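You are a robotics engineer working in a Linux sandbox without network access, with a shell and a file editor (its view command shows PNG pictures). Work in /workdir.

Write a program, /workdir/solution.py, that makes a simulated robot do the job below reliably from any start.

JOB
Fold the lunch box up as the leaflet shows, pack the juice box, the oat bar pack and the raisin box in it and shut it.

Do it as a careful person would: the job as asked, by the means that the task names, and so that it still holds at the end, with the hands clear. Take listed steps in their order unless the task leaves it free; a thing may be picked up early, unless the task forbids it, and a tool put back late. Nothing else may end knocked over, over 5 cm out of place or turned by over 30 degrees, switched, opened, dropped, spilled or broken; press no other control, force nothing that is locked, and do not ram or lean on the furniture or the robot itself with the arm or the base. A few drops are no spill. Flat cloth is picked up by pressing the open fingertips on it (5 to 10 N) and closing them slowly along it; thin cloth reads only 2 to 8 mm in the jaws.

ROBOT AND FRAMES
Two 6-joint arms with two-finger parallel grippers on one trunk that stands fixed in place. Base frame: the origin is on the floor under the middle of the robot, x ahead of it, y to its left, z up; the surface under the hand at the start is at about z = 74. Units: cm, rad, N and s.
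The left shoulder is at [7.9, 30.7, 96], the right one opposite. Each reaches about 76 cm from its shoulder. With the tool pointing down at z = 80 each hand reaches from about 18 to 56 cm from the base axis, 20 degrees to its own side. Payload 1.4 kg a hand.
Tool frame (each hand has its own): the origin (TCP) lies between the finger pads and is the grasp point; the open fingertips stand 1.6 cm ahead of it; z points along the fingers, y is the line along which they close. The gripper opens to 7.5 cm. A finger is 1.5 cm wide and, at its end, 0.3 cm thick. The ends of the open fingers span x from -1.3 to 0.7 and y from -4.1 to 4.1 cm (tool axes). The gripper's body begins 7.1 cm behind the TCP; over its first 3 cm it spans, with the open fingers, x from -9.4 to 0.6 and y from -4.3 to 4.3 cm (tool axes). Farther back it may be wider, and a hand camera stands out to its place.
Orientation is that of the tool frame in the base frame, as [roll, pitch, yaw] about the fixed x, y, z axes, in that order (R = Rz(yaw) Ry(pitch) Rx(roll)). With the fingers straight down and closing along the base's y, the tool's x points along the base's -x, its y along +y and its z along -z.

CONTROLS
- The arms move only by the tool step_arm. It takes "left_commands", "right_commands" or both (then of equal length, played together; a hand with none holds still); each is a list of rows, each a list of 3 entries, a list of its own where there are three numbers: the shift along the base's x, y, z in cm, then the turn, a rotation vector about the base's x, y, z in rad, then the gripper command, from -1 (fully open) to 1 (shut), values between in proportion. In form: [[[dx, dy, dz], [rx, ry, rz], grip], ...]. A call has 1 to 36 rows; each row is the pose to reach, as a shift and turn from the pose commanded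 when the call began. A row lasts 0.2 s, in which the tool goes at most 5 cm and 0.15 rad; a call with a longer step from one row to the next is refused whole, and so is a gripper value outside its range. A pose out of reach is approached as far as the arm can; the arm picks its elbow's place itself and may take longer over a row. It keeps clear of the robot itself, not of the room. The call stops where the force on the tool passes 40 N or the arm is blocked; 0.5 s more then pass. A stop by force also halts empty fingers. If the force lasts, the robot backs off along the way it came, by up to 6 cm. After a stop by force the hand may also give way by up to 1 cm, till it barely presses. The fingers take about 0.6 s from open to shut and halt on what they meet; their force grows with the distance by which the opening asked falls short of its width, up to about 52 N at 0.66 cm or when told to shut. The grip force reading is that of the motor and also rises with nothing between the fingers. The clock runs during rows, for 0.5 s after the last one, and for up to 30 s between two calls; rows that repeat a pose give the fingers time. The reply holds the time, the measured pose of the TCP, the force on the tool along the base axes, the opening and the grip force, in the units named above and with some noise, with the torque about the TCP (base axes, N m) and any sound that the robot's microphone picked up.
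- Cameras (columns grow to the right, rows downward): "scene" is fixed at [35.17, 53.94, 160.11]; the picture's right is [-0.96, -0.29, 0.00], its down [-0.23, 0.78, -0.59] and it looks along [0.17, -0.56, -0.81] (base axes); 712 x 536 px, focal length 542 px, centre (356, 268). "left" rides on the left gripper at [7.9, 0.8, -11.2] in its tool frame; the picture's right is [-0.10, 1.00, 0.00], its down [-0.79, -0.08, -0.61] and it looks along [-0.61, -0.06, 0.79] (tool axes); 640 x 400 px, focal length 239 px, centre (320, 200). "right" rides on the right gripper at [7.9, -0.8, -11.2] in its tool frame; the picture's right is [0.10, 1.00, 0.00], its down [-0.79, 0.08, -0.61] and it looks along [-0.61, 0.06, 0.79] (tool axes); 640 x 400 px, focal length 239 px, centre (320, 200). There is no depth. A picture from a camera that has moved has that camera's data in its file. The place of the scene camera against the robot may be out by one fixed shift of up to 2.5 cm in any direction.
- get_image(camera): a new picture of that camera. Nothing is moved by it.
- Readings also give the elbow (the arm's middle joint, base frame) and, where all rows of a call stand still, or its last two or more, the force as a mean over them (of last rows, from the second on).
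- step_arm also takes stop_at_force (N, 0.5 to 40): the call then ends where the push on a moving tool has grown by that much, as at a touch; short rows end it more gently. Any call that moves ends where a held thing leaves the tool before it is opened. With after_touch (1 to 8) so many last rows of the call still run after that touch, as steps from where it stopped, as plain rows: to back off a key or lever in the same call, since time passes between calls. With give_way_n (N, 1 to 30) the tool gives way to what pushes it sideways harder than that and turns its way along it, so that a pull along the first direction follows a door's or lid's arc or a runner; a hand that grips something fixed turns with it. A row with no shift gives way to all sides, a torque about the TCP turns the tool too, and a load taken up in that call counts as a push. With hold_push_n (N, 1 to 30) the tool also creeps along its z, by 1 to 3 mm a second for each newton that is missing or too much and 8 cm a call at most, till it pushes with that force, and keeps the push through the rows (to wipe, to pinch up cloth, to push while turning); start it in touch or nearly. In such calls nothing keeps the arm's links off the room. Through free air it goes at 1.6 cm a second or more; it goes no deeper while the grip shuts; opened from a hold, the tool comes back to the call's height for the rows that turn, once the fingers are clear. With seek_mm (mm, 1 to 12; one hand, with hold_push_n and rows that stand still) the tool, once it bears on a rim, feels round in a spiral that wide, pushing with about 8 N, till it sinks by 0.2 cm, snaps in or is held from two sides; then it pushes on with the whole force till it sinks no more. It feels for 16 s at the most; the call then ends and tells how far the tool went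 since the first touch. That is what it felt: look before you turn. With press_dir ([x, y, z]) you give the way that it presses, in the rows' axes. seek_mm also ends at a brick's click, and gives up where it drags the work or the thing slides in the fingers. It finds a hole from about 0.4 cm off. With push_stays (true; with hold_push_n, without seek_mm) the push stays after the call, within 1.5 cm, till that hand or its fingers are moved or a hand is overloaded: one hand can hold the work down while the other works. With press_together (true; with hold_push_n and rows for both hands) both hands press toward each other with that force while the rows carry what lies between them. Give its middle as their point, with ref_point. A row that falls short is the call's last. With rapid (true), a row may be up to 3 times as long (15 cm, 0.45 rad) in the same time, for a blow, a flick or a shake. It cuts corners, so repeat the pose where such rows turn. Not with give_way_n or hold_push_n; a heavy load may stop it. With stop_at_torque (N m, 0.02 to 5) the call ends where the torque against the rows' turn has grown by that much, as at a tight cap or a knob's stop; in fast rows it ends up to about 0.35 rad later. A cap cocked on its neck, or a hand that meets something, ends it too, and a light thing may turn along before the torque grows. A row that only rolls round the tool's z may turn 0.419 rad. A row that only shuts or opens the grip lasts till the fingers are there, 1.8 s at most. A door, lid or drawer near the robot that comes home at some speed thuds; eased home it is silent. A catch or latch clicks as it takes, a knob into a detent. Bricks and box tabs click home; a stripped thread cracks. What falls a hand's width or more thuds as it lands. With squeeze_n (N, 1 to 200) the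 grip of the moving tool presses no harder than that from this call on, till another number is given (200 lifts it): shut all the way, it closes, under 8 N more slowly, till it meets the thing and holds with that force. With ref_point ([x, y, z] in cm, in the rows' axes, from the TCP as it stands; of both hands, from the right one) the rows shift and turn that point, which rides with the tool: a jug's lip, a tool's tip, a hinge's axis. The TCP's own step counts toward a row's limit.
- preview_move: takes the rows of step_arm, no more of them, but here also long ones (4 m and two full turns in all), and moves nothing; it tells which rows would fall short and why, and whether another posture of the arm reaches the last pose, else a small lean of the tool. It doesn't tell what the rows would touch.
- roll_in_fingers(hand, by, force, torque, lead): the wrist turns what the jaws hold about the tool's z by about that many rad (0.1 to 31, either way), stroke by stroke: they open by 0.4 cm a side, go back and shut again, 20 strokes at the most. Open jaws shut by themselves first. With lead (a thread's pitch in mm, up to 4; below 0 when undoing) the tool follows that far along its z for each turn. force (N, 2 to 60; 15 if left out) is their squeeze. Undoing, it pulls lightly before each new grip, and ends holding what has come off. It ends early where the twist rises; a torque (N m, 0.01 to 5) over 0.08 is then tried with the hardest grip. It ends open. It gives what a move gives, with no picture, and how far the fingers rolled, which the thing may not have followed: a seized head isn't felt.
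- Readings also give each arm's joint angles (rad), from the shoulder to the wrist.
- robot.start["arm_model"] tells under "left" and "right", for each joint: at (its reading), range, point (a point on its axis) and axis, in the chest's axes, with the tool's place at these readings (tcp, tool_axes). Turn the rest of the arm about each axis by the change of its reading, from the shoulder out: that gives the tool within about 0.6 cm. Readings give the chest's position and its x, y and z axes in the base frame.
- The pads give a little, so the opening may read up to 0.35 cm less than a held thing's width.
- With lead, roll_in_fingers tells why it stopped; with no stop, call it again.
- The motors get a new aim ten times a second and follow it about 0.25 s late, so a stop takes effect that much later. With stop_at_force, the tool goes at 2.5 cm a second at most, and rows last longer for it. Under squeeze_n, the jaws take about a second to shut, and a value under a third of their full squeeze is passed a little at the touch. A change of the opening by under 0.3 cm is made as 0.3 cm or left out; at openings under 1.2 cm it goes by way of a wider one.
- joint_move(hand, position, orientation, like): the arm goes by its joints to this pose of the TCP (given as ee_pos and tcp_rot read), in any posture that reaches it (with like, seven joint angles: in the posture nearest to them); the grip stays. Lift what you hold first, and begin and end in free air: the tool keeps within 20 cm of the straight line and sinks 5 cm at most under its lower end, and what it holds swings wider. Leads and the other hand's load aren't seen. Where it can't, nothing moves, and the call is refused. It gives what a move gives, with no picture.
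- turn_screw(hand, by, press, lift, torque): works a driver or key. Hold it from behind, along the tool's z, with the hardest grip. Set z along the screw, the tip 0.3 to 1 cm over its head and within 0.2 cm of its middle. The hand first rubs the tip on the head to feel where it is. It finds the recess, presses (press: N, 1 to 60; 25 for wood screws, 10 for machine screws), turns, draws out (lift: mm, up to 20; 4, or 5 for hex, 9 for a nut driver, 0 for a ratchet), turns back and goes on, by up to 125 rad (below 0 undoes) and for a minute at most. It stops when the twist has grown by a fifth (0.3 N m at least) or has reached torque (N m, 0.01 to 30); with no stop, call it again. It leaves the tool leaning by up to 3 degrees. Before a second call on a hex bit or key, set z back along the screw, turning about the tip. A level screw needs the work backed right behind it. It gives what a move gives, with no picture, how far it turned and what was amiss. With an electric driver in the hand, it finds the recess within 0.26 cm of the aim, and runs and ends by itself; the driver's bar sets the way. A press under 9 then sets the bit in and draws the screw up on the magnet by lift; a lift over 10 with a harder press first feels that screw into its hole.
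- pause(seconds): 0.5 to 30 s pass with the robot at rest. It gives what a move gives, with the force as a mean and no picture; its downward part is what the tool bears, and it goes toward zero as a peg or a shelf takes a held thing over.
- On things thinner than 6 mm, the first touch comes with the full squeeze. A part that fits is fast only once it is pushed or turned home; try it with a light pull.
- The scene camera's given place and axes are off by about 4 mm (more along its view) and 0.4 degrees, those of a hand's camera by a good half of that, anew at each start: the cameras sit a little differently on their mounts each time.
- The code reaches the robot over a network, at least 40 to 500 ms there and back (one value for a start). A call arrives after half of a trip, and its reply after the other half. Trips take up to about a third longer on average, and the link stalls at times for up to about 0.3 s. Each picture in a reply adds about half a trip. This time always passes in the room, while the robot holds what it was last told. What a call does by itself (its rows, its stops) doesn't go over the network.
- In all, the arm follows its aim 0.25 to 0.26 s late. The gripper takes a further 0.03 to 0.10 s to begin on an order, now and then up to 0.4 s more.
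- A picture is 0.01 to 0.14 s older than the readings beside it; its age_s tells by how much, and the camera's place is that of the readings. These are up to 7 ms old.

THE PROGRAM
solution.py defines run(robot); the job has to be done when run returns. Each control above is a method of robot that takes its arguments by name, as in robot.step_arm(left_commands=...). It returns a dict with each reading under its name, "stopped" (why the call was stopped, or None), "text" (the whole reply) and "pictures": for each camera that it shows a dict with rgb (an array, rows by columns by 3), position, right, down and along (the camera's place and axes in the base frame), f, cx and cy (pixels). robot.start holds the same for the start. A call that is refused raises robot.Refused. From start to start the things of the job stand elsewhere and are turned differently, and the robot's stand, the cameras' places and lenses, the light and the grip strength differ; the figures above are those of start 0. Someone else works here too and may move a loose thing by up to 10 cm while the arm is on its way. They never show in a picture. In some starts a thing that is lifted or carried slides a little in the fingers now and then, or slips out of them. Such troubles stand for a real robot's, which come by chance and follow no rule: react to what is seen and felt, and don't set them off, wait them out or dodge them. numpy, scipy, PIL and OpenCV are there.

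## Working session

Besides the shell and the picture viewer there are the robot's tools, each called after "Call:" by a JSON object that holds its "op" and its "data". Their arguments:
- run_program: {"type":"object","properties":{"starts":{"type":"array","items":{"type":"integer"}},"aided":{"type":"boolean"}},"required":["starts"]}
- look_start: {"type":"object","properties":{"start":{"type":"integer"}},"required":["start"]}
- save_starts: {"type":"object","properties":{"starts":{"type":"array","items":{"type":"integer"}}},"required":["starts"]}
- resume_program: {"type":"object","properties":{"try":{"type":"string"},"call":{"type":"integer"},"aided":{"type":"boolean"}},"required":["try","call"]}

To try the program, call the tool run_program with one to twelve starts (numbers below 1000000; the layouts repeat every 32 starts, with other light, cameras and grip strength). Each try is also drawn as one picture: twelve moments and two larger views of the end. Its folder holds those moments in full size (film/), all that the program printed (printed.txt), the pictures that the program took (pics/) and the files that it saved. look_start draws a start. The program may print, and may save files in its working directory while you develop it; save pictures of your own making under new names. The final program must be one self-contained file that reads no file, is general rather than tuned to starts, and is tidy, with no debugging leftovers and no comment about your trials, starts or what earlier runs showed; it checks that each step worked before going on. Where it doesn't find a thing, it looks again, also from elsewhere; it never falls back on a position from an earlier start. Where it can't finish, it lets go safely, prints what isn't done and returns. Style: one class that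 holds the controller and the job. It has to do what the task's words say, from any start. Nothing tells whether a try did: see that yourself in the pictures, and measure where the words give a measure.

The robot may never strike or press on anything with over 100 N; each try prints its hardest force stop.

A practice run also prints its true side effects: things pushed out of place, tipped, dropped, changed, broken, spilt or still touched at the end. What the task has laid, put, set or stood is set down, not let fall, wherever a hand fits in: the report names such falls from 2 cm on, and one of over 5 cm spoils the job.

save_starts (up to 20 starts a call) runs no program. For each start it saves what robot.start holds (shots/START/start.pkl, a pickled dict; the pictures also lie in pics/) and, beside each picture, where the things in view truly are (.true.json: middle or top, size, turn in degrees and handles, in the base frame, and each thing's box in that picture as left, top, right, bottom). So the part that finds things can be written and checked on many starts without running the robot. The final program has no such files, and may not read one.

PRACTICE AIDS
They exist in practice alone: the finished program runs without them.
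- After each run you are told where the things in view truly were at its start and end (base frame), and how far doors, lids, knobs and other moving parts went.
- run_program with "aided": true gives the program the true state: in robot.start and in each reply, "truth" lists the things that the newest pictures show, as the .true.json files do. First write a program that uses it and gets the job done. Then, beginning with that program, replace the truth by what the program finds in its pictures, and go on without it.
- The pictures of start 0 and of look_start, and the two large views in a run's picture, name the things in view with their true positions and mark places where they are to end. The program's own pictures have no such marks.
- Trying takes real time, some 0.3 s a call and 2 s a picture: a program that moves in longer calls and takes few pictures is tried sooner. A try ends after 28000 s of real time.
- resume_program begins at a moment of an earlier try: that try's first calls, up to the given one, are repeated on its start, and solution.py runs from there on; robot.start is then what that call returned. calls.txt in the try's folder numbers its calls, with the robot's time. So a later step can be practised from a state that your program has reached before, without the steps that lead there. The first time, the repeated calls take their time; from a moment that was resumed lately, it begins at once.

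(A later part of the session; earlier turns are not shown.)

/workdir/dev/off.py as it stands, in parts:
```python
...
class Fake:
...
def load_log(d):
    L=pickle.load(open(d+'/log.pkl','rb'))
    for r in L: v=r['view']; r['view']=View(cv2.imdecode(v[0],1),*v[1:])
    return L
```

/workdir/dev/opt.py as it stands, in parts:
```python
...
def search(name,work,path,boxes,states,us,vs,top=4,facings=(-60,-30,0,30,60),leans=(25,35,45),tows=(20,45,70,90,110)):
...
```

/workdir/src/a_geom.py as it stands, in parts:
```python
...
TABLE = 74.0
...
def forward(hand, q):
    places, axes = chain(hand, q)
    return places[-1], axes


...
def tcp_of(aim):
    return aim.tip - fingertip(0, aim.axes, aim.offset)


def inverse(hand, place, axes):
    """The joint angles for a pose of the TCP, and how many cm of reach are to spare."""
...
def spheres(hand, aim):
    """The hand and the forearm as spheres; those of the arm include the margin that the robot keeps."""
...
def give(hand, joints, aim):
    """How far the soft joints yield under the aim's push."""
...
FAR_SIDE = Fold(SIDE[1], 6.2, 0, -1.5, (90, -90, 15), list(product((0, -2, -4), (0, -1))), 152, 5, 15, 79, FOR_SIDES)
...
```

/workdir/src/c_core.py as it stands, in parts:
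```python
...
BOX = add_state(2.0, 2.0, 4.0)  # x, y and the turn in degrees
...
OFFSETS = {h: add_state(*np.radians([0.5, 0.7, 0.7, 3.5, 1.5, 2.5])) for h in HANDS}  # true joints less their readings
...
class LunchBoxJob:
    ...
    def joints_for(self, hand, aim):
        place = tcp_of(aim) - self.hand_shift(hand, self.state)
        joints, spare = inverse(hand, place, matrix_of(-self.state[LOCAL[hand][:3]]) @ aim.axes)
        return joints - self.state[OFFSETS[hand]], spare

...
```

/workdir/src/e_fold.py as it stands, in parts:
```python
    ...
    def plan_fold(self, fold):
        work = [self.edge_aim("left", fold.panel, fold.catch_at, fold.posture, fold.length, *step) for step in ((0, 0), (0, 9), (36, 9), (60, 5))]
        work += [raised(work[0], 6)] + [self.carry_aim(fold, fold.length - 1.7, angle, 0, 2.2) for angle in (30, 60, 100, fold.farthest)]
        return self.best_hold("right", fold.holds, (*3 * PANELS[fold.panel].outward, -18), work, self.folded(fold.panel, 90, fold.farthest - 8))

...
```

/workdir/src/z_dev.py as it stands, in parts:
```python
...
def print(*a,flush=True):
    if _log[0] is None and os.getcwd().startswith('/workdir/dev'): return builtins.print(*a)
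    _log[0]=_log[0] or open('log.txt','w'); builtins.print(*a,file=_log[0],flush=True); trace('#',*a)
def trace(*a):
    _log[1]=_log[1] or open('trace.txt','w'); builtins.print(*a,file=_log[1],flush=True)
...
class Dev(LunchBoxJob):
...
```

```bash
cd /workdir; awk '/^39 |^40 /{p=1} p{print} /^78 /{exit}' runs/101_start402/trace.txt | cut -c1-420 | head -90
```

```text
40 108 draw_pack r 19 aim [ 32.8 -26.6   7.8] push [0. 0. 0.] err [-0.5  0.  -1.1] F [0.0, -0.3, 0.3] w 0.0
41 109 press r 2 aim [ 32.8 -26.6   3.3] push [0. 0. 0.] err [-0.2  0.3  0.1] F [-7.9, -3.2, 1.9] w 0.0
42 110 press r 2 aim [ 32.8 -26.6   1.8] push [0. 0. 0.] err [-0.1  0.2  0.2] F [-0.6, -0.5, 1.0] w 0.0
time: 111.6
left_ee_pos: [25.92, 41.85, 95.83]
left_tcp_rot: [-3.125, -0.028, -3.121]
left_wrist_force: [0.3, 0.6, 0.3]
left_wrist_torque: [0.0, 0.0, 0.03]
left_gripper_width: 7.5
left_grasp_force: 0.0
left_joint angles: [-0.459, 0.031, 0.0, 1.887, 1.258, 1.567, -0.438]
left_elbow: [8.51, 31.19, 122.39]
right_ee_pos: [70.76, -10.87, 73.17]
right_tcp_rot: [-2.449, 0.026, -1.253]
right_wrist_force: [2.2, 0.9, -1.4]
right_wrist_torque: [-0.04, -0.01, 0.03]
right_gripper_width: 0.0
right_grasp_force: 0.1
right_joint angles: [0.353, 1.438, 0.0, 0.684, 0.328, 1.573, -1.527]
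right_elbow: [32.39, -20.31, 99.5]
right joints allow a turn about the tool's z of: [0.349, -0.524]
chest position: [0.0, 0.02, 96.01]
chest axes: [[1.0, 0.0, 0.0], [0.0, 1.0, 0.0], [0.0, 0.0, 1.0]]
stops so far: 1, the hardest at 40 N
stopped in row 2 (right hand): the force on the tool passed its limit at 40 N (the readings are from after the stop); the commanded pose is now the measured one
#    ! 43 {'stopped': 'stopped in row 2 (right hand): the force on the tool passed its limit at 40 N (the readings are from after the stop);
43 112 press r 2 aim [ 31.8 -26.9   0.2] push [0. 0. 0.] err [0. 0. 0.] F [2.2, 0.9, -1.4] w 0.0
44 112 press r 1 aim [ 32.8 -26.6   1.8] push [-0. -0. -4.] err [-1.2 -0.4 -2.1] F [-6.2, -0.8, 4.9] w 0.0
45 116 drag r 13 aim [ 21.2 -37.5   1.8] push [-2. -1. -5.] err [0.7 0.9 0.1] F [1.2, 1.0, 1.3] w 0.0
46 118 let_go r 8 aim [ 21.2 -37.5  10. ] push [0. 0. 0.] err [-0.3 -0.1 -1.2] F [1.3, -0.1, -1.0] w 0.0
47 124 sight_at r 23 aim [ 18.6 -39.1  13. ] push [0. 0. 0.] err [-0.3  0.2 -0.3] F [0.5, 0.2, 0.5] w 7.46
#  sight 48 o [ 73.3 -10.1  80.7   0.9] miss 0.45 (73.0 -9.6 74.9 yaw 82.0 t0)
49 126 sight_at r 7 aim [ 18.9 -35.9  13. ] push [0. 0. 0.] err [-0.2  0.1  0.1] F [-0.6, -1.4, 0.6] w 7.46
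#  sight 50 o [73.6 -9.8 79.   0.9] miss 0.26 (73.0 -9.6 74.9 yaw 82.0 t0)
51 132 draw_pack r 18 aim [ 34.4 -25.7   7.8] push [0. 0. 0.] err [-0.2  0.1  0.1] F [4.2, 1.4, -0.2] w 0.0
52 133 press r 2 aim [ 34.4 -25.7   3.3] push [0. 0. 0.] err [-0.2  0.2 -0.1] F [6.6, 2.3, -2.1] w 0.0
53 134 press r 2 aim [ 34.4 -25.7   1.8] push [0. 0. 0.] err [-0.2  0.1 -0.3] F [-2.1, -1.1, 1.2] w 0.0
54 135 press r 2 aim [ 34.4 -25.7   1.8] push [-0. -0. -5.] err [-0.2  0.2 -0.5] F [-5.2, -1.0, 6.4] w 0.0
55 139 drag r 13 aim [ 22.7 -36.6   1.8] push [-2. -1. -5.] err [ 0.2 -0.1 -0.4] F [-1.9, 0.0, 4.5] w 0.0
56 141 let_go r 8 aim [ 22.7 -36.6  10. ] push [0. 0. 0.] err [-0.1 -0.2 -0.4] F [4.6, 0.8, 0.9] w 0.0
57 146 sight_at r 21 aim [ 20.1 -38.1  13. ] push [0. 0. 0.] err [0.1 0.2 0.8] F [-7.4, -2.4, -1.7] w 7.5
#  sight 58 o [ 74.8 -14.1  87.6   0.9] miss 1.23 (59.9 -16.4 74.9 yaw 82.0 t0)
59 149 sight_at r 7 aim [ 20.6 -38.6  13. ] push [0. 0. 0.] err [-0.3  0.  -0.2] F [-1.8, 0.5, 0.4] w 7.5
#  sight 60 o [ 60.5 -17.   82.1   0.9] miss 0.20 (59.9 -16.4 74.9 yaw 82.0 t0)
61 151 sight_at r 7 aim [ 20.4 -38.3  13. ] push [0. 0. 0.] err [-0.3  0.  -0.5] F [-1.2, -0.5, -0.1] w 7.5
#  sight 62 o [ 60.5 -16.7  82.3   0.9] miss 0.20 (59.9 -16.4 74.9 yaw 82.0 t0)
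63 156 draw_pack r 17 aim [ 23.8 -36.    7.8] push [0. 0. 0.] err [0.3 0.2 0.8] F [-6.8, -3.7, -0.2] w 0.0
64 157 press r 2 aim [ 23.8 -36.    3.3] push [0. 0. 0.] err [-0.1 -0.  -0.1] F [-4.8, -1.7, 0.9] w 0.0
65 158 press r 2 aim [ 23.8 -36.    1.8] push [0. 0. 0.] err [-0.4 -0.  -0.6] F [-5.6, -2.7, 1.9] w 0.0
66 160 press r 1 aim [ 23.8 -36.    1.8] push [-0. -0. -5.] err [-1.5 -0.2 -2.2] F [-6.3, -1.7, 3.3] w 0.0
67 163 drag r 13 aim [ 16.1 -42.5   1.8] push [-2.  -0.9 -5. ] err [-1.7 -0.  -2.2] F [2.1, 2.1, 1.2] w 0.0
68 165 let_go r 8 aim [ 16.1 -42.5  10. ] push [0. 0. 0.] err [-0.3  0.1 -0.7] F [0.6, -0.3, -0.4] w 0.0
69 171 sight_at r 21 aim [ 13.5 -44.   13. ] push [0. 0. 0.] err [-0.3 -0.1 -0.5] F [0.9, 1.0, 0.6] w 7.46
#  sight 70 o [ 61.5 -16.6  85.1   0.9] miss 0.30 (61.6 -15.9 74.9 yaw 87.0 t0)
71 174 sight_at r 9 aim [ 20.3 -38.1  13. ] push [0. 0. 0.] err [-0.1  0.   0.1] F [3.1, 0.0, 1.5] w 7.46
#  sight 72 o [ 62.  -16.3  86.4   0.9] miss 0.20 (61.6 -15.9 74.9 yaw 87.0 t0)
time: 178.9
left_ee_pos: [25.92, 41.85, 95.83]
left_tcp_rot: [-3.125, -0.028, -3.121]
left_wrist_force: [0.6, -0.6, 0.5]
left_wrist_torque: [-0.05, 0.0, -0.02]
left_gripper_width: 7.5
left_grasp_force: 0.0
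left_joint angles: [-0.459, 0.031, 0.0, 1.887, 1.258, 1.567, -0.438]
left_elbow: [8.51, 31.19, 122.39]
right_ee_pos: [61.54, -16.84, 81.69]
right_tcp_rot: [-2.955, 0.035, -1.325]
right_wrist_force: [0.5, 0.5, 0.5]
right_wrist_torque: [-0.01, -0.03, -0.03]
right_gripper_width: 0.0
right_grasp_force: 39.5
right_joint angles: [0.304, 1.342, 0.0, 0.332, 1.279, 1.546, -1.508]
right_elbow: [32.5, -21.69, 102.03]
right joints allow a turn about the tool's z of: [0.0, -0.524]
chest position: [0.0, 0.02, 96.01]
chest axes: [[1.0, 0.0, 0.0], [0.0, 1.0, 0.0], [0.0, 0.0, 1.0]]
stops so far: 2, the hardest at 40 N
stopped in row 17 (right hand): the arm was blocked; the commanded pose is now the measured one
#    ! 73 {'stopped': 'stopped in row 17 (right hand): the arm was blocked; the commanded pose is now the measured one'}
73 179 draw_pack r 17 aim [ 24.8 -35.4   7.1] push [0. 0. 0.] err [0. 0. 0.] F [0.5, 0.5, 0.5] w 0.0
# Trouble with putting the oat bar pack aside: stopped in row 17 (right hand): the arm was blocked; the commanded pose is now the measured one
74 180 retreat l 2 aim [-26.1  10.5  20.1] push [0. 0. 0.] err [0. 0. 0.] F [0.2, 0.1, 1.1] w 7.5
75 182 retreat r 5 aim [ 24.8 -35.4  12. ] push [0. 0. 0.] err [-0.3 -0.   1.6] F [-1.9, 0.0, 0.1] w 0.0
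time: 187.3
left_ee_pos: [25.92, 41.85, 95.83]
left_tcp_rot: [-3.125, -0.028, -3.121]
left_wrist_force: [0.5, 0.4, 0.6]
left_mean force: [-0.26, 0.05, 0.02]
left_wrist_torque: [0.0, 0.01, 0.03]
left_gripper_width: 7.5
```

```bash
cd /workdir; cat src/a_geom.py
```

```text
"""Fold the lunch box, pack the three snacks in it and shut it.

Lengths are in cm. The box frame has its origin in the middle of the box's floor,
u across the blank, v towards the lid and w up. The hands' readings are off by
several degrees, so one Kalman filter estimates the arms' errors, the box's place
and its crease angles from pictures, and all moves are given in true coordinates.
"""
import re
from collections import namedtuple
from contextlib import suppress
from functools import partial
from itertools import product

import cv2
import numpy as np
from scipy.ndimage import median_filter
from scipy.optimize import least_squares
from scipy.spatial.distance import cdist
from scipy.spatial.transform import Rotation

TABLE = 74.0
UP = np.array([0.0, 0.0, 1.0])
HANDS = ("left", "right")

# ---------------------------------------------------------------- arms

SIGN = {"left": 1, "right": -1}
OTHER = {"left": "right", "right": "left"}
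JOINT_LOW = np.array([-2.583, -1.536, 0.035, -1.536, 0.035, -2.059])
JOINT_HIGH = np.array([3.019, 2.059, 3.054, 1.536, 3.107, 2.059])
STIFFNESS = np.array([8000, 8000, 8000, 1000, 1000, 1000])  # N cm / rad
FRICTION_LAG = np.radians([0.2, 0.3, 0.2, 0.18, 0.2, 0.2])
UPPER_ARM, FOREARM, FOREARM_BEND = 26.4, np.hypot(24.5, 6.0), np.arctan2(6.0, 24.5)
FLANGE = np.array([[0.0, 0, 1], [0, 1, 0], [-1, 0, 0]])
TIP = np.array([-0.1, 0.0, 1.6])  # the end of the fingers in the tool frame
OPEN = 7.5
MOST_GIVE = 11.0  # an arm that trails its command by much more counts as blocked
LANDING_STEP = 0.3  # in longer rows the fingers would knock on the table
SLIDE_PRESS = 5.0
EDGE_PRESS = 3.0  # keeps a fingertip down on the table while it meets an edge
UNDERCUT = 6.0

NO_PUSH = np.zeros(3)

# Where the tip is to be, the tool's axes, the opening asked for and the force that the tip exerts.
# The tip is the point of the hand that lies at `offset` (tool frame) from the middle of the fingers' ends.
Aim = namedtuple("Aim", "tip axes opening push offset", defaults=(0.0, NO_PUSH, np.zeros(3)))
ACROSS = np.array([0.0, 1.0, 0.0])  # the line along which the fingers close


def raised(aim, height):
    return aim._replace(tip=aim.tip + height * UP)


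def turn(axis, angle):
    c, s = np.cos(angle), np.sin(angle)
    i, j = (axis + 1) % 3, (axis + 2) % 3
    matrix = np.eye(3)
    matrix[i, i], matrix[i, j], matrix[j, i], matrix[j, j] = c, -s, s, c
    return matrix


def matrix_of(rotvec):
    return Rotation.from_rotvec(rotvec).as_matrix()


def rotvec_of(matrix):
    return Rotation.from_matrix(matrix).as_rotvec()


def heading(degrees):
    return np.array([np.cos(np.radians(degrees)), np.sin(np.radians(degrees)), 0.0])


def bearing(vector):
    return np.degrees(np.arctan2(vector[1], vector[0]))


def wrap(degrees, period=360):
    return (degrees + period / 2) % period - period / 2


def shoulder(hand):
    return np.array([6.0, 30.0 * SIGN[hand], 96.0])


def leaning(towards, lean):
    return matrix_of(np.cross(heading(towards), UP) * np.radians(lean))


def tool_axes(facing, towards=0.0, lean=0.0):
    """The hand's camera looks along the bearing `facing`; the fingers point down, leaning `towards`."""
    return leaning(towards, lean) @ turn(2, np.radians(facing)) @ np.diag([-1.0, 1, -1])


def chain(hand, q):
    """The places of the shoulder, the elbow, the two wrist joints and the TCP, and the tool's axes."""
    s = SIGN[hand]
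    axes = turn(2, -s * q[0])
    places = [shoulder(hand) + 2 * axes[:, 0]]
    for angle, link in ((q[1], (0, 0, UPPER_ARM)), (q[2] - np.pi / 2, (24.5, 0, 6)), (q[3], (7.4, 0, 0))):
        axes = axes @ turn(1, angle)
        places.append(places[-1] + axes @ link)
    axes = axes @ turn(2, s * (q[4] - np.pi / 2)) @ turn(0, -s * q[5])
    return places + [places[-1] + axes @ (16.63, 0, -4.4)], axes @ FLANGE


def forward(hand, q):
    places, axes = chain(hand, q)
    return places[-1], axes


def fingertip(place, axes, offset=0.0):
    return place + axes @ (TIP + offset)


def tcp_of(aim):
    return aim.tip - fingertip(0, aim.axes, aim.offset)


def inverse(hand, place, axes):
    """The joint angles for a pose of the TCP, and how many cm of reach are to spare."""
    s = SIGN[hand]
    wrist = place - axes @ (4.4, 0, 16.63) - shoulder(hand)
    swing = np.arctan2(wrist[1], wrist[0])
    local = turn(2, -swing) @ axes @ FLANGE.T
    pitch, yaw = np.arctan2(-local[2, 0], local[0, 0]), np.arcsin(np.clip(local[1, 0], -1, 1))
    rest = (turn(1, pitch) @ turn(2, yaw)).T @ local
    out, up = np.hypot(*wrist[:2]) - 2 - 7.4 * np.cos(pitch), wrist[2] + 7.4 * np.sin(pitch)
    spare = UPPER_ARM + FOREARM - np.hypot(out, up)
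    span = UPPER_ARM + FOREARM - max(spare, 0.05)
    lift = np.arccos(np.clip((UPPER_ARM**2 + span**2 - FOREARM**2) / (2 * UPPER_ARM * span), -1, 1))
    elbow = np.arccos(np.clip((UPPER_ARM**2 + FOREARM**2 - span**2) / (2 * UPPER_ARM * FOREARM), -1, 1))
    q1, q2 = np.pi / 2 - np.arctan2(up, out) - lift, np.pi - elbow + FOREARM_BEND
    roll = np.arctan2(rest[2, 1], rest[1, 1])
    return np.array([-s * swing, q1, q2, pitch - q1 - q2 + np.pi / 2, np.pi / 2 + s * yaw, -s * roll]), spare


def trunk_room(hand, place, axes):
    """By how much the hand and its camera keep off the shoulder and the plate that it stands on."""
    points = place + np.array([(-4.4, 0, -16.6), (8.2, 0, -12), (-4.4, 0, -8), (-9, 4, -8.6), (-9, -4, -8.6), (0, 0, 0)]) @ axes.T
    from_plate = np.linalg.norm(np.maximum(0, np.abs(points[1:] - (0, 0, 82.1)) - (17, 42.6, 4.6)), axis=1)
    wrist, camera = points[:2] - shoulder(hand)
    return (np.r_[from_plate, np.linalg.norm(camera), np.hypot(*wrist[:2])] - (2.4, 7.7, 3.8, 3.8, 2.4, 10.2, 14.8)).min()


# The gripper as spheres (x, y, z, radius in the tool frame); a finger's y counts from its pad.
FINGER = np.array([(x, 0.6 * r, 1.6 - h, r) for h, flare, r in ((0.4, -0.6, 0.4), (2, -2.3, 0.5), (4, -4.2, 0.8), (6, -8.4, 1.2)) for x in np.linspace(0, flare, 1 + int(h))])
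PALM = np.array(
    [(x, y, -8, 1.6) for x in (-8, -4.4, -1) for y in (-3, 0, 3)] + [(-4.4, 0, z, 3.3) for z in (-11.5, -14.5)] + [(x, 0, -12, 1.6) for x in (1, 3.5, 6)] + [(8.2, 0, -12, 2.2)]
)


def spheres(hand, aim):
    """The hand and the forearm as spheres; those of the arm include the margin that the robot keeps."""
    gripper = np.vstack([PALM] + [(FINGER + (0, aim.opening / 2, 0, 0)) * (1, s, 1, 1) for s in (-1, 1)])
    gripper[:, :3] = gripper[:, :3] @ aim.axes.T + tcp_of(aim)
    _, elbow, bend, wrist, _ = chain(hand, inverse(hand, tcp_of(aim), aim.axes)[0])[0]
    across = np.cross(wrist - bend, np.cross(UP, wrist - shoulder(hand)))
    motor = wrist + np.outer((-3, 0, 3.6), across / np.linalg.norm(across))
    return np.vstack([gripper, np.c_[np.vstack([motor, np.linspace(elbow, bend, 7)]), np.full(10, 5.5)]])


def gap_between(a, b):
    return (cdist(a[:, :3], b[:, :3]) - a[:, 3:] - b[:, 3]).min()


def behind(balls, points, eye):
    """Which points are hidden from `eye` by one of the spheres."""
    balls = balls[np.linalg.norm(balls[:, :3] - eye, axis=1) > balls[:, 3] + 4]
    rays, centres = points - eye, balls[:, :3] - eye
    part = np.clip(rays @ centres.T / (rays**2).sum(1)[:, None], 0, 1)
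    return (np.linalg.norm(part[..., None] * rays[:, None] - centres, axis=2) < balls[:, 3] + 0.2).any(1)


def jacobian(function, x, step=1e-4):
    at = function(x)
    return np.array([(function(x + d) - at) / step for d in np.eye(len(x)) * step]).T


def give(hand, joints, aim):
    """How far the soft joints yield under the aim's push."""
    if not aim.push.any():
        return np.zeros(6)
    slope = jacobian(lambda q: fingertip(*forward(hand, q), aim.offset), joints)
    yielded = aim.push @ slope / STIFFNESS
    return yielded * min(1, MOST_GIVE / np.linalg.norm(slope @ yielded))


# ---------------------------------------------------------------- the blank

Panel = namedtuple("Panel", "parent hinge outward outline")
PANELS = []


def add_panel(parent, hinge, outward, outline, su=1, sv=1):
    flip = np.array([su, sv], float)
    PANELS.append(Panel(parent, hinge * flip, outward * flip, outline * flip))
    return len(PANELS) - 1


def symmetric(*half):
    return list(half) + [(-u, v) for u, v in half[::-1]]


FLOOR = add_panel(None, (0, 0), (0, 1), symmetric((8.6, -6.7), (8.6, 6.7)))
SIDE = {s: add_panel(FLOOR, (8.6, 0), (1, 0), [(8.6, -6.47), (14.8, -6.47), (14.8, 6.47), (8.6, 6.47)], s) for s in (-1, 1)}
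EAR = {
    (s, t): add_panel(SIDE[s], (0, 6.47), (0, 1), [(8.8, 6.47), (14.68, 6.47), (14.68, 10.45), (13.7, 12.4), (8.8, 12.4)], s, t)
    for s in (-1, 1)
    for t in (-1, 1)
}
FRONT = add_panel(FLOOR, (0, -6.7), (0, -1), symmetric((8.6, -12.92), (8.6, -6.7)))
RIM = add_panel(FRONT, (0, -12.92), (0, -1), symmetric((8.4, -13.39), (8.4, -12.92)))
INNER = add_panel(RIM, (0, -13.39), (0, -1), symmetric((8.14, -19.52), (8.38, -13.39)))
BACK = add_panel(FLOOR, (0, 6.7), (0, 1), symmetric((8.6, 6.7), (8.6, 12.91)))
LID = add_panel(BACK, (0, 12.91), (0, 1), symmetric((8.25, 12.91), (8.25, 25.61)))
WING_OUTLINE = [(8.25, 13.3), (9.4, 13.6), (11.01, 15), (12.48, 17), (13.77, 19.7), (13.77, 23.2), (8.25, 25.3)]
WING = {s: add_panel(LID, (8.25, 0), (1, 0), WING_OUTLINE, s) for s in (-1, 1)}
FLAP = add_panel(LID, (0, 25.61), (0, 1), symmetric((7.88, 25.61), (6.65, 31.2)))
LATCHED = [FRONT, RIM, INNER, EAR[-1, -1], EAR[1, -1], *SIDE.values()]  # the panels that the tabs hold square

# Angles near which a panel's creases may be found after work on it, well done or not.
STANCES = {
    FLOOR: ([FLOOR], [0]),
    **{panel: ([panel], [0, 28, 52, 72, 92]) for panel in (*SIDE.values(), *WING.values(), FLAP)},
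    **{ear: ([ear], [-10, 20, 48, 70, 92]) for ear in EAR.values()},
    FRONT: ([FRONT, RIM, INNER], [(0, 0, 0), (0, 1, 21), (5, 10, 48), (25, 10, 50), (45, 15, 60), (50, 22, 85), (70, 25, 100), (90, 90, 90)]),
    BACK: ([BACK, LID], [(0, 0), (16, -2), (22, -33), (42, 5), (50, 30), (70, 45), (85, 65), (90, 90)]),
}

MIDDLE = 5.5  # v of the middle of the flat blank

# Where the box is laid (x, y, turn) for each part of the work, so that both hands have room.
FOR_SIDES, FOR_FRONT, FOR_LID, FOR_WINGS = (38, 16, -15), (38.5, 5, 0), (38.5, 0, 0), (36.5, 0, -9)

# How the left hand raises a panel: its length, where along the hinge it is caught and carried, the hand's facing and
# lean, the spots for the other hand, how far, hard and long it is bent, the least angle at rest, and the box's place.
Fold = namedtuple("Fold", "panel length catch_at carry_at posture holds farthest force wait least place")
FAR_SIDE = Fold(SIDE[1], 6.2, 0, -1.5, (90, -90, 15), list(product((0, -2, -4), (0, -1))), 152, 5, 15, 79, FOR_SIDES)
NEAR_SIDE = FAR_SIDE._replace(panel=SIDE[-1], holds=list(product((0, 2, 4), (0, -1))))
FAR_WING = Fold(WING[1], 5.52, 21.4, 21.4, (-90, -90, 20), list(product((-4, -2, 0), (17, 20))), 157, 2.2, 1, 83, FOR_WINGS)
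NEAR_WING = FAR_WING._replace(panel=WING[-1], carry_at=22, posture=(90, -90, 15), holds=list(product((4, 2, 0), (17, 20))))
LID_FLAP = Fold(FLAP, 5.59, -2, -2, (0, -80, 22), list(product((-3, 0, 3), (14, 16))), 120, 2.2, 1, 55, FOR_WINGS)

# Rolling the inner wall over: the front wall's angle, the roll, the outer finger's place (v, w) and the push.
ROLL = [(78, 70, (-9.3, 4), 1), (82, 85, (-8.7, 3.5), 2), (85, 100, (-8.2, 3.3), 2), (87, 115, (-8, 3.2), 2), (88, 130, (-7.6, 2.8), 2), (89, 145, (-7.3, 2.5), 2), (90, 160, (-7, 2.2), 1)]


def panel_frames(angles):
    """For each panel the turn and shift that carry it from the flat blank to its folded place."""
    turns, shifts = np.tile(np.eye(3), (len(PANELS), 1, 1)), np.tile([0, 0, 0.08], (len(PANELS), 1))
    for i, (parent, hinge, (a, b), _) in enumerate(PANELS[1:], 1):
        cross, angle, hinge = np.array([[0, 0, -a], [0, 0, -b], [a, b, 0]]), np.radians(angles[i]), np.append(hinge, 0)
        fold = np.eye(3) + np.sin(angle) * cross + (1 - np.cos(angle)) * cross @ cross
        turns[i], shifts[i] = turns[parent] @ fold, shifts[parent] + turns[parent] @ (hinge - fold @ hinge)
    return turns, shifts


def sample_outlines(spacing=0.6):
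    """Points on the panels' edges (panel, is a crease, u, v, along, inward), and each panel's bounding lines."""
    samples, bounds = [], []
    for i, panel in enumerate(PANELS):
        lines = []
        for a, b in zip(panel.outline, np.roll(panel.outline, -1, 0)):
            length = np.linalg.norm(b - a)
            along = (b - a) / length
            inward = np.array([-along[1], along[0]])
            inward *= np.sign(inward @ (panel.outline.mean(0) - a))
            lines.append([*inward, -inward @ a])
            creases = [k for k, p in enumerate(PANELS) if k and i in (k, p.parent) and np.abs((np.array([a, b]) - p.hinge) @ p.outward).max() < 0.01]
            count = max(1, int(length / spacing))
            if creases in ([], [i]):
                samples += [[i, len(creases), *(a + (b - a) * (k + 0.5) / count), *along, *inward] for k in range(count)]
        bounds.append(np.array(lines))
    samples += [[FLOOR, 0, s * u, -6.25, 1, 0, 0, 0] for s in (-1, 1) for u in np.arange(3.2, 6.4, 0.4)]  # the tabs' slots
    return np.array(samples), bounds


SAMPLES, PANEL_BOUNDS = sample_outlines()
SAMPLE_PANEL = SAMPLES[:, 0].astype(int)


def folded_samples(angles):
    turns, shifts = panel_frames(angles)
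    plane = turns[SAMPLE_PANEL][:, :, :2]
    return np.einsum("nij,nj->ni", plane, SAMPLES[:, 2:4]) + shifts[SAMPLE_PANEL], np.einsum("nij,nj->ni", plane, SAMPLES[:, 4:6])


def in_sight(angles, points, eye):
    """Which samples show as an edge from `eye`: not on a flat crease and not behind another panel."""
    shown = (SAMPLES[:, 1] == 0) | (np.abs(angles[SAMPLE_PANEL]) > 30)
    distance = np.linalg.norm(points - eye, axis=1)
    for i, (axes, shift, bounds) in enumerate(zip(*panel_frames(angles), PANEL_BOUNDS)):
        e, p = (eye - shift) @ axes, (points - shift) @ axes
        part = e[2] / (e[2] - p[:, 2] + 1e-9)
        hit = e[:2] + part[:, None] * (p[:, :2] - e[:2])
        inside = (hit @ bounds[:, :2].T + bounds[:, 2]).min(1) > -0.03
        shown &= ~(inside & (part > 0) & ((1 - part) * distance > 0.35) & (SAMPLE_PANEL != i))
    return shown


def gap_to_card(balls, angles):
    """The least distance from spheres (box frame) to the panels that stand off the table."""
    gaps = [np.inf]
    for axes, shift, bounds, panel in zip(*panel_frames(angles), PANEL_BOUNDS, PANELS):
        if (panel.outline @ axes[2, :2] + shift[2]).max() > 1:
            p = (balls[:, :3] - shift) @ axes
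            beyond = np.maximum(0, -(p[:, :2] @ bounds[:, :2].T + bounds[:, 2]).min(1))
            gaps.append((np.hypot(beyond, p[:, 2]) - balls[:, 3]).min())
    return min(gaps)


# ---------------------------------------------------------------- the snacks

# A pack's length, width and height, a test for its colour, and where in the box it is lowered and then left (u, v).
Pack = namedtuple("Pack", "name size coloured lowered left")
PACKS = (
    Pack("juice box", (8.5, 4.2, 3.0), lambda warm, green, _: (green > 0.3) & (warm > -0.3) & (warm < 0.55), (4.2, -0.4), (4.9, -0.4)),
    Pack("oat bar pack", (10.5, 3.2, 1.8), lambda warm, green, light: (warm > 0.74) & (green > warm / 4) & (light > 3.8), (-1, 0.7), (0, 0.3)),
    Pack("raisin box", (6.0, 4.0, 2.0), lambda warm, green, _: (green < -0.13) & (np.abs(warm) < 0.5), (-5.1, -0.8), (-5.1, -0.8)),
)
PACKS_ROW = -30.0  # the y at which packs wait during the folding
PACK_SQUEEZE = 14.0
PACKING_LEANS = (20, 15, 25, 10, 30)
ANY_LEAN = PACKING_LEANS + (0, 35, 40, -10, -20)


def pack_axes(yaw, pitch=0.0, roll=0.0):
    return turn(2, np.radians(yaw)) @ turn(1, np.radians(pitch)) @ turn(0, np.radians(roll))


def block(pack, place, steps=2, tilt=()):
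    """A grid of points that fills a pack resting on the table at `place` (x, y, turn in degrees)."""
    grid = np.array(list(product(np.linspace(-0.5, 0.5, steps), (-0.5, 0.5), (-0.5, 0.5))))
    points = grid * pack.size @ pack_axes(place[2], *tilt).T
    return points + (*place[:2], TABLE - points[:, 2].min())


def lies(pack, place):
    """Whether a pack lies on one of its long faces, judged by the height of its middle."""
    return place[3] < pack.size[1] / 2 + 0.3
```

```bash
cd /workdir; grep -n -B14 -A3 "^#    ! 166\|^#    ! 168\|^#    ! 182" runs/101_start402/trace.txt | grep -E "right_(ee|tcp|joint)|allow|stopped in" | cut -c1-200; cat dev/off.py; grep -h "blocked" runs/10[01]_*/log.txt runs/09[6-9]_*/log.txt | grep "  !" | cut -c1-120 | sed 's/^ *! [0-9]* //' | sort | uniq -c | sort -rn | head -30
```

```text
303-right_ee_pos: [41.01, 16.33, 74.11]
304-right_tcp_rot: [-2.468, -0.065, -1.117]
309-right_joint angles: [1.105, 1.187, 0.0, 1.154, 0.265, 2.002, -1.063]
311-right joints allow a turn about the tool's z of: [3.142, -0.873]
315-stopped in row 4 (right hand): the arm was blocked; the commanded pose is now the measured one
316:#    ! 166 {'stopped': 'stopped in row 4 (right hand): the arm was blocked; the commanded pose is now the measured one'}
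351-right_ee_pos: [41.15, 16.22, 74.22]
352-right_tcp_rot: [-2.475, -0.061, -1.108]
357-right_joint angles: [1.1, 1.178, 0.0, 1.161, 0.262, 1.99, -1.072]
359-right joints allow a turn about the tool's z of: [3.142, -0.873]
363-stopped in row 2 (right hand): the arm was blocked; the commanded pose is now the measured one
364:#    ! 168 {'stopped': 'stopped in row 2 (right hand): the arm was blocked; the commanded pose is now the measured one'}
388-right_ee_pos: [41.28, 15.99, 74.07]
389-right_tcp_rot: [-2.55, 0.328, -1.005]
394-right_joint angles: [0.976, 1.028, 0.0, 1.435, 0.014, 1.548, -1.052]
396-right joints allow a turn about the tool's z of: [3.142, -0.873]
400-stopped in row 4 (right hand): the arm was blocked (hand on something outside); the commanded pose is now the measured one
401:#    ! 182 {'stopped': 'stopped in row 4 (right hand): the arm was blocked (hand on something outside); the commanded pose is now the measure
import pickle,json,glob,sys,time
src=''.join(open(f).read() for f in sorted(glob.glob('/workdir/src/[a-x]_*.py'))+['/workdir/src/z_dev.py'])
exec(compile(src,'sol','exec'))
POSES=pickle.load(open('/workdir/dev/poses.pkl','rb'))
def start(k): return pickle.load(open(f'/workdir/shots/{k}/start.pkl','rb'))
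def truepose(k): p=POSES[k]; return np.array([p[0],p[1],np.degrees(p[2])])
class Fake:
    def __init__(s,k): s.start=start(k); s.Refused=Exception
def rundir(n): return sorted(glob.glob('/workdir/runs/%03d_*'%n))
def load_log(d):
    L=pickle.load(open(d+'/log.pkl','rb'))
    for r in L: v=r['view']; r['view']=View(cv2.imdecode(v[0],1),*v[1:])
    return L
      5 {'stopped': 'stopped in row 3 (right hand): the arm was blocked; the commanded pose is now the measured one'}
      4 {'stopped': 'stopped in row 12 (left hand): the arm was blocked (hand on something outside); the commanded pose
      2 {'stopped': 'stopped in row 4 (right hand): the arm was blocked; the commanded pose is now the measured one'}
      2 {'stopped': 'stopped in row 21 (right hand): the arm was blocked; the commanded pose is now the measured one'}
      2 {'stopped': 'stopped in row 17 (right hand): the arm was blocked; the commanded pose is now the measured one'}
      1 {'stopped': 'stopped in row 4 (right hand): the arm was blocked (hand on something outside); the commanded pose
      1 {'stopped': 'stopped in row 2 (right hand): the arm was blocked; the commanded pose is now the measured one'}
      1 {'stopped': 'stopped in row 12 (left hand): the arm was blocked (hand on something outside); the commanded pose 
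```

```bash
cd /workdir; grep -h -E "press [lr] " runs/101_start{98,132,167,269}/trace.txt | grep -v "push \[0. 0. 0.\]" | cut -c1-160 | head -40
```

```text
67 186 press l 1 aim [ 0.  28.4  0.2] push [-0. -0. -5.] err [-0.1 -0.1 -0.1] F [-3.3, -1.4, 5.5] w 0.0
67 186 press r 1 aim [  0.1 -16.5   0.2] push [-0. -0. -5.] err [-0.2 -0.  -0.1] F [-0.8, -0.9, 6.0] w 0.0
77 214 press l 1 aim [-0.1 28.4  0.2] push [-0. -0. -5.] err [-0.1 -0.1 -0.1] F [0.2, 1.0, 8.1] w 0.0
77 214 press r 1 aim [  0.  -16.5   0.2] push [-0. -0. -5.] err [-0.2 -0.1 -0.2] F [-2.3, -1.6, 5.2] w 0.0
87 244 press r 4 aim [-4.1 -0.   0.2] push [  2.9  -0.6 -18. ] err [-0.2 -0.4 -0.5] F [-1.9, 0.9, 16.7] w 0.0
113 340 press r 4 aim [ 3.9 -1.   0.2] push [ -2.9   0.6 -18. ] err [-0.4 -0.1 -0.1] F [2.1, -1.2, 14.0] w 0.0
139 431 press l 1 aim [-0.2 28.3  0.2] push [-0. -0. -5.] err [ 0.   0.  -0.1] F [1.9, 0.8, 6.0] w 0.0
139 431 press r 1 aim [  0.  -16.5   0.2] push [-0. -0. -5.] err [-0.1 -0.3 -0.3] F [-3.0, -2.3, 5.3] w 0.0
149 457 press r 3 aim [ -0.  -17.    0.2] push [  0.   0. -14.] err [-0.3 -0.5 -0.5] F [-2.0, 0.0, 14.8] w 0.0
164 508 press r 3 aim [ -4.9 -17.    0.2] push [  0.   0. -14.] err [-0.2 -0.2 -0.2] F [-1.1, -0.9, 14.9] w 0.0
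179 562 press r 3 aim [  5.  -17.    0.2] push [  0.   0. -14.] err [-0.2 -0.2 -0.5] F [-3.1, -0.7, 15.2] w 0.0
194 614 press r 3 aim [ -5.  -17.    0.2] push [  0.   0. -14.] err [-0.2 -0.3 -0.2] F [0.2, 0.9, 14.0] w 0.0
209 661 press l 1 aim [-0.2 28.4  0.2] push [-0. -0. -5.] err [-0.  -0.1 -0. ] F [0.8, 0.9, 6.3] w 0.0
209 661 press r 1 aim [  0.  -16.4   0.2] push [-0. -0. -5.] err [-0.  -0.1 -0.1] F [-1.0, -0.6, 4.9] w 0.0
219 691 press l 4 aim [1.  2.5 0.2] push [ -0.1  -3.  -20. ] err [-0.7 -0.2 -0.2] F [0.6, 2.6, 20.0] w 0.0
265 822 press r 4 aim [-3.9 16.9  0.2] push [  3.   -0.5 -18. ] err [-0.2 -0.6 -0.5] F [-3.5, -1.7, 14.8] w 0.0
291 904 press r 4 aim [ 4.  16.8  0.2] push [ -3.    0.4 -18. ] err [-0.5 -0.2 -0.3] F [4.0, 0.5, 14.7] w 0.0
317 985 press r 4 aim [-0.  13.9  0.2] push [  0.5   3.  -18. ] err [-0.3 -0.2 -0.3] F [0.2, -1.7, 17.7] w 0.0
73 197 press l 1 aim [ 0.2 28.3  0.2] push [-0. -0. -5.] err [-0.1 -0.1  0. ] F [-3.6, -2.0, 5.6] w 0.0
73 197 press r 1 aim [ -0.1 -16.6   0.2] push [-0. -0. -5.] err [-0.1 -0.1 -0.3] F [-0.1, -0.4, 4.7] w 0.0
83 226 press r 4 aim [-4.  -1.   0.2] push [  2.9  -0.9 -18. ] err [-0.3 -0.4 -0.7] F [-4.5, -2.6, 17.7] w 0.0
109 321 press r 4 aim [ 2.  -1.1  0.2] push [ -2.9   0.9 -18. ] err [-0.4 -0.1 -0.3] F [-1.2, -3.1, 14.2] w 0.0
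135 414 press r 3 aim [  5.  -17.    0.2] push [  0.   0. -14.] err [-0.1 -0.2 -0.6] F [-0.4, 0.6, 13.1] w 0.0
150 462 press r 3 aim [ -5.  -17.1   0.2] push [  0.   0. -14.] err [-0.1 -0.4 -0.5] F [-0.9, 0.7, 13.4] w 0.0
165 514 press r 3 aim [  5.  -17.    0.2] push [  0.   0. -14.] err [-0.2 -0.3 -0.5] F [-1.0, -0.5, 14.5] w 0.0
180 566 press r 3 aim [ -5.  -17.    0.2] push [  0.   0. -14.] err [-0.2 -0.4 -0.4] F [-1.2, -0.1, 13.5] w 0.0
195 612 press l 1 aim [-0.2 28.4  0.2] push [-0. -0. -5.] err [0.  0.  0.1] F [2.6, 1.7, 7.2] w 0.0
195 612 press r 1 aim [  0.  -16.5   0.2] push [-0. -0. -5.] err [-0.1 -0.1 -0.2] F [-0.3, -0.2, 4.9] w 0.0
205 641 press l 4 aim [1.  2.5 0.2] push [ -0.2  -3.  -20. ] err [-0.4  0.1 -0. ] F [0.1, 2.8, 20.9] w 0.0
252 767 press r 4 aim [-4.  16.9  0.2] push [  3.   -0.5 -18. ] err [-0.4 -0.3 -0.6] F [-3.1, -1.7, 16.3] w 0.0
278 848 press r 4 aim [ 4.1 17.   0.2] push [ -3.    0.5 -18. ] err [-0.4 -0.2 -0.3] F [2.4, 0.3, 14.5] w 0.0
304 929 press r 4 aim [-3.  15.9  0.2] push [  0.5   3.  -18. ] err [-0.6  0.2 -0.1] F [0.0, -2.8, 16.1] w 0.0
31 76 press r 1 aim [ 12.8 -43.    2. ] push [-0. -0. -5.] err [-0.3  0.2 -0.5] F [3.6, 0.1, 4.1] w 0.0
65 167 press l 1 aim [-0.1 28.3  0.2] push [-0. -0. -5.] err [-0.  -0.1 -0.1] F [-3.1, -0.8, 5.8] w 0.0
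65 167 press r 1 aim [  0.  -16.6   0.2] push [-0. -0. -5.] err [-0.4 -0.  -0.2] F [2.0, 1.4, 5.2] w 0.0
75 191 press l 1 aim [-0.  28.4  0.2] push [-0. -0. -5.] err [-0.1 -0.1 -0.1] F [0.5, 1.3, 4.7] w 0.0
75 191 press r 1 aim [  0.  -16.5   0.2] push [-0. -0. -5.] err [-0.2 -0.  -0.2] F [-1.4, -1.5, 4.6] w 0.0
85 219 press r 4 aim [-4.   0.   0.2] push [  2.9  -0.7 -18. ] err [-0.2 -0.3 -0.5] F [-1.2, 0.0, 15.2] w 0.0
111 312 press r 4 aim [ 2.  -1.1  0.2] push [ -2.9   0.6 -18. ] err [-0.4 -0.1 -0. ] F [2.2, -1.0, 13.6] w 0.0
137 404 press r 3 aim [ -0.  -17.    0.2] push [  0.   0. -14.] err [-0.3  0.  -0. ] F [0.2, 1.5, 15.0] w 0.0
```

```bash
cd /workdir/dev; cat > h4.py <<'E'
from off import *
L=load_log('/workdir/runs/101_start402')
j=Dev(Fake(18),'/workdir/runs/101_start402/ck_2.pkl')
for n in (160,179,202,221):
    r=[r for r in L if r['n']<=n][-1]; j.state=r['after'].copy()
    best,room=j.plan_fold(FAR_SIDE); j.holds_tried.append(best)
    q,sp=j.joints_for('right',best); g=give('right',q,best)
    np.set_printoptions(precision=2)
    print(n,'room',round(room,1),'q',q,'spare',round(sp,1),'give',g,'cmd-true',forward('right',q+g)[0]-forward('right',q)[0],'lean',np.degrees(np.arccos(-best.axes[2,2])).round(), 'spare cmd', inverse('right',*forward('right',q+g))[1].round(1), 'cam', (tcp_of(best)+best.axes@(8.2,0,-12)).round(1))
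E
python3 h4.py; cd ..; sed -n 296,302p runs/101_start402/trace.txt; sed -n 303,316p runs/101_start402/trace.txt
```

```text
160 room 5.0 q [ 1.1   1.18  1.17  0.27  1.97 -1.06] spare 5.4 give [-0.02  0.09  0.05  0.12 -0.09  0.03] cmd-true [-3.62 -5.77 -7.93] lean 44.0 spare cmd 6.1 cam [34.7  6.9 84. ]
179 room 4.8 q [ 0.98  1.03  1.43  0.03  1.54 -1.03] spare 8.9 give [-0.01  0.08  0.05  0.15  0.    0.02] cmd-true [-3.57 -6.55 -7.12] lean 44.0 spare cmd 9.6 cam [38.6  4.2 81.1]
202 room 5.0 q [ 0.99  0.97  1.64 -0.11  1.55 -1.55] spare 12.0 give [-0.01  0.08  0.04  0.17 -0.    0.03] cmd-true [-3.64 -6.59 -7.09] lean 44.0 spare cmd 12.9 cam [40.2  4.6 84. ]
221 room 4.9 q [ 1.07  1.07  1.32  0.21  1.96 -0.55] spare 7.3 give [-0.02  0.1   0.05  0.12 -0.08  0.03] cmd-true [-3.89 -6.08 -7.48] lean 44.0 spare cmd 8.1 cam [30.2  4.3 81.1]
left_tcp_rot: [-3.13, -0.024, -3.119]
left_wrist_force: [0.1, -0.7, -1.1]
left_wrist_torque: [-0.01, 0.04, 0.01]
left_gripper_width: 7.5
left_grasp_force: 0.0
left_joint angles: [-0.456, 0.03, 0.0, 1.887, 1.253, 1.569, -0.431]
left_elbow: [8.51, 31.2, 122.41]
right_ee_pos: [41.01, 16.33, 74.11]
right_tcp_rot: [-2.468, -0.065, -1.117]
right_wrist_force: [1.3, 1.5, -0.2]
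right_wrist_torque: [0.05, -0.07, -0.05]
right_gripper_width: 0.0
right_grasp_force: 39.8
right_joint angles: [1.105, 1.187, 0.0, 1.154, 0.265, 2.002, -1.063]
right_elbow: [17.91, -6.31, 105.9]
right joints allow a turn about the tool's z of: [3.142, -0.873]
chest position: [0.0, 0.02, 96.01]
chest axes: [[1.0, 0.0, 0.0], [0.0, 1.0, 0.0], [0.0, 0.0, 1.0]]
stops so far: 6, the hardest at 40 N
stopped in row 4 (right hand): the arm was blocked; the commanded pose is now the measured one
#    ! 166 {'stopped': 'stopped in row 4 (right hand): the arm was blocked; the commanded pose is now the measured one'}
```

View /workdir/runs/101_start402/film.png

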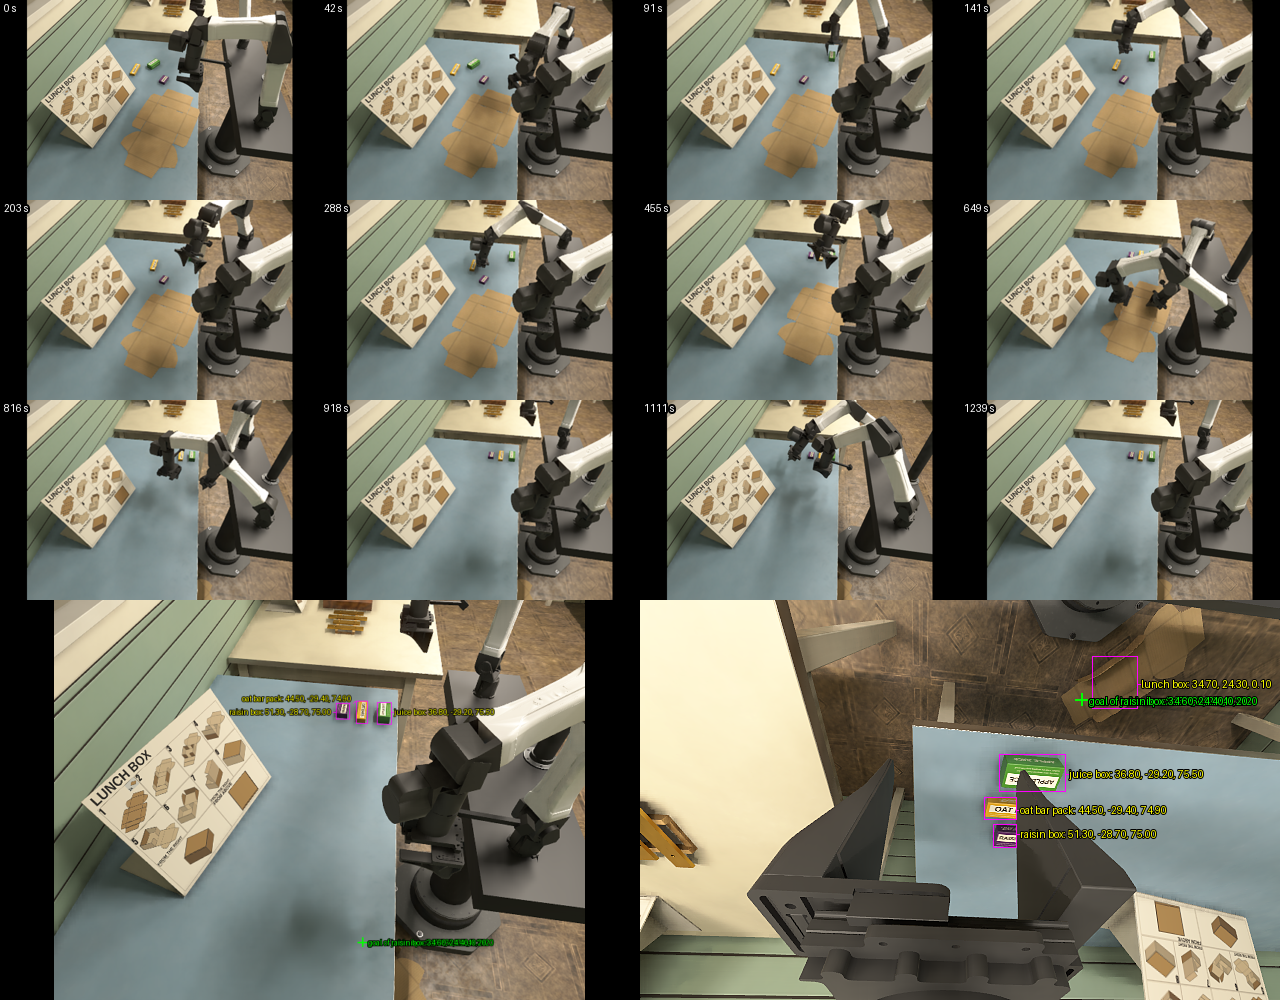

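```bash
cd /workdir/dev; cat > h4.py <<'E'
from off import *
import re as _re, os
np.set_printoptions(precision=2)
for d in sorted(glob.glob('/workdir/runs/101_start*')):
    L=pickle.load(open(d+'/log.pkl','rb')); tr=open(d+'/trace.txt').read()
    j=Dev(Fake(18),d+'/ck_2.pkl')
    n=int(_re.search(r'^(\d+) \d+ press r \d+ aim .* push \[ *2\.',tr,_re.M).group(1)) if '402' not in d else 163
    r=[r for r in L if r['n']<=n-4][-1]; j.state=r['after'].copy()
    best,room=j.plan_fold(FAR_SIDE)
    q,sp=j.joints_for('right',best); g=give('right',q,best); b=spheres('right',best)[:-10]; far=np.linalg.norm(b[:,:3]-best.tip,axis=1)>3
    print(d[-8:],n,'edge',j.edge,'box',j.state[BOX].round(),'room',round(room,1),'q',q,'give',g[:5],'lean',np.degrees(np.arccos(-best.axes[2,2])).round(),'low',(b[far,2]-b[far,3]-TABLE).min().round(1), 'off',np.degrees(j.state[OFFSETS['right']][3:]).round())
E
python3 h4.py
```

```text
start132 83 edge 21.5 box [ 37.  17. -17.] room 4.4 q [ 1.18  1.09  1.12  0.61  1.79 -0.92] give [-0.02  0.12  0.06  0.09 -0.07] lean 24.0 low 2.9 off [-1.  2. -2.]
start167 85 edge 26.5 box [ 39.  16. -13.] room 5.5 q [ 1.18  1.03  1.34  0.32  1.93 -1.  ] give [-0.02  0.1   0.06  0.12 -0.1 ] lean 34.0 low 2.4 off [-2. -0.  2.]
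start200 107 edge 26.5 box [ 39.  16. -12.] room 5.5 q [ 1.22  1.    1.39  0.24  1.97 -0.94] give [-0.02  0.1   0.06  0.13 -0.1 ] lean 34.0 low 2.4 off [ 3. -1.  1.]
start235 94 edge 22.5 box [ 38.  16. -14.] room 4.5 q [ 1.18  1.02  1.31  0.31  1.88 -0.48] give [-0.02  0.1   0.06  0.12 -0.06] lean 34.0 low 2.5 off [1. 3. 1.]
start269 87 edge 17.5 box [ 37.  17. -15.] room 4.5 q [ 1.2   1.01  1.38  0.28  1.96 -0.99] give [-0.02  0.1   0.06  0.12 -0.1 ] lean 34.0 low 2.4 off [-0. -1.  2.]
start303 85 edge 27.5 box [ 38.  16. -15.] room 4.6 q [ 1.22  1.    1.31  0.27  1.94 -0.42] give [-0.02  0.1   0.06  0.13 -0.06] lean 34.0 low 2.5 off [ 4.  0. -1.]
start336 77 edge 31.5 box [ 41.  16. -12.] room 4.7 q [ 1.15  1.02  1.35  0.29  1.91 -0.95] give [-0.02  0.1   0.06  0.12 -0.09] lean 34.0 low 2.4 off [ 0.  1. -0.]
start369 77 edge 27.5 box [ 38.  15. -10.] room 4.8 q [ 1.19  0.94  1.45  0.24  1.93 -0.48] give [-0.02  0.1   0.06  0.12 -0.08] lean 34.0 low 2.5 off [2. 0. 2.]
start402 163 edge 31.5 box [ 42.  18. -15.] room 5.0 q [ 1.1   1.18  1.17  0.26  1.97 -1.06] give [-0.02  0.09  0.05  0.12 -0.09] lean 44.0 low 1.9 off [-7.  2.  0.]Traceback (most recent call last):
  File "/workdir/dev/h4.py", line 7, in <module>
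    n=int(_re.search(r'^(\d+) \d+ press r \d+ aim .* push \[ *2\.',tr,_re.M).group(1)) if '402' not in d else 163
          ^^^^^^^^^^^^^^^^^^^^^^^^^^^^^^^^^^^^^^^^^^^^^^^^^^^^^^^^^^^^^^^^^^^^^^^^
AttributeError: 'NoneType' object has no attribute 'group'
```

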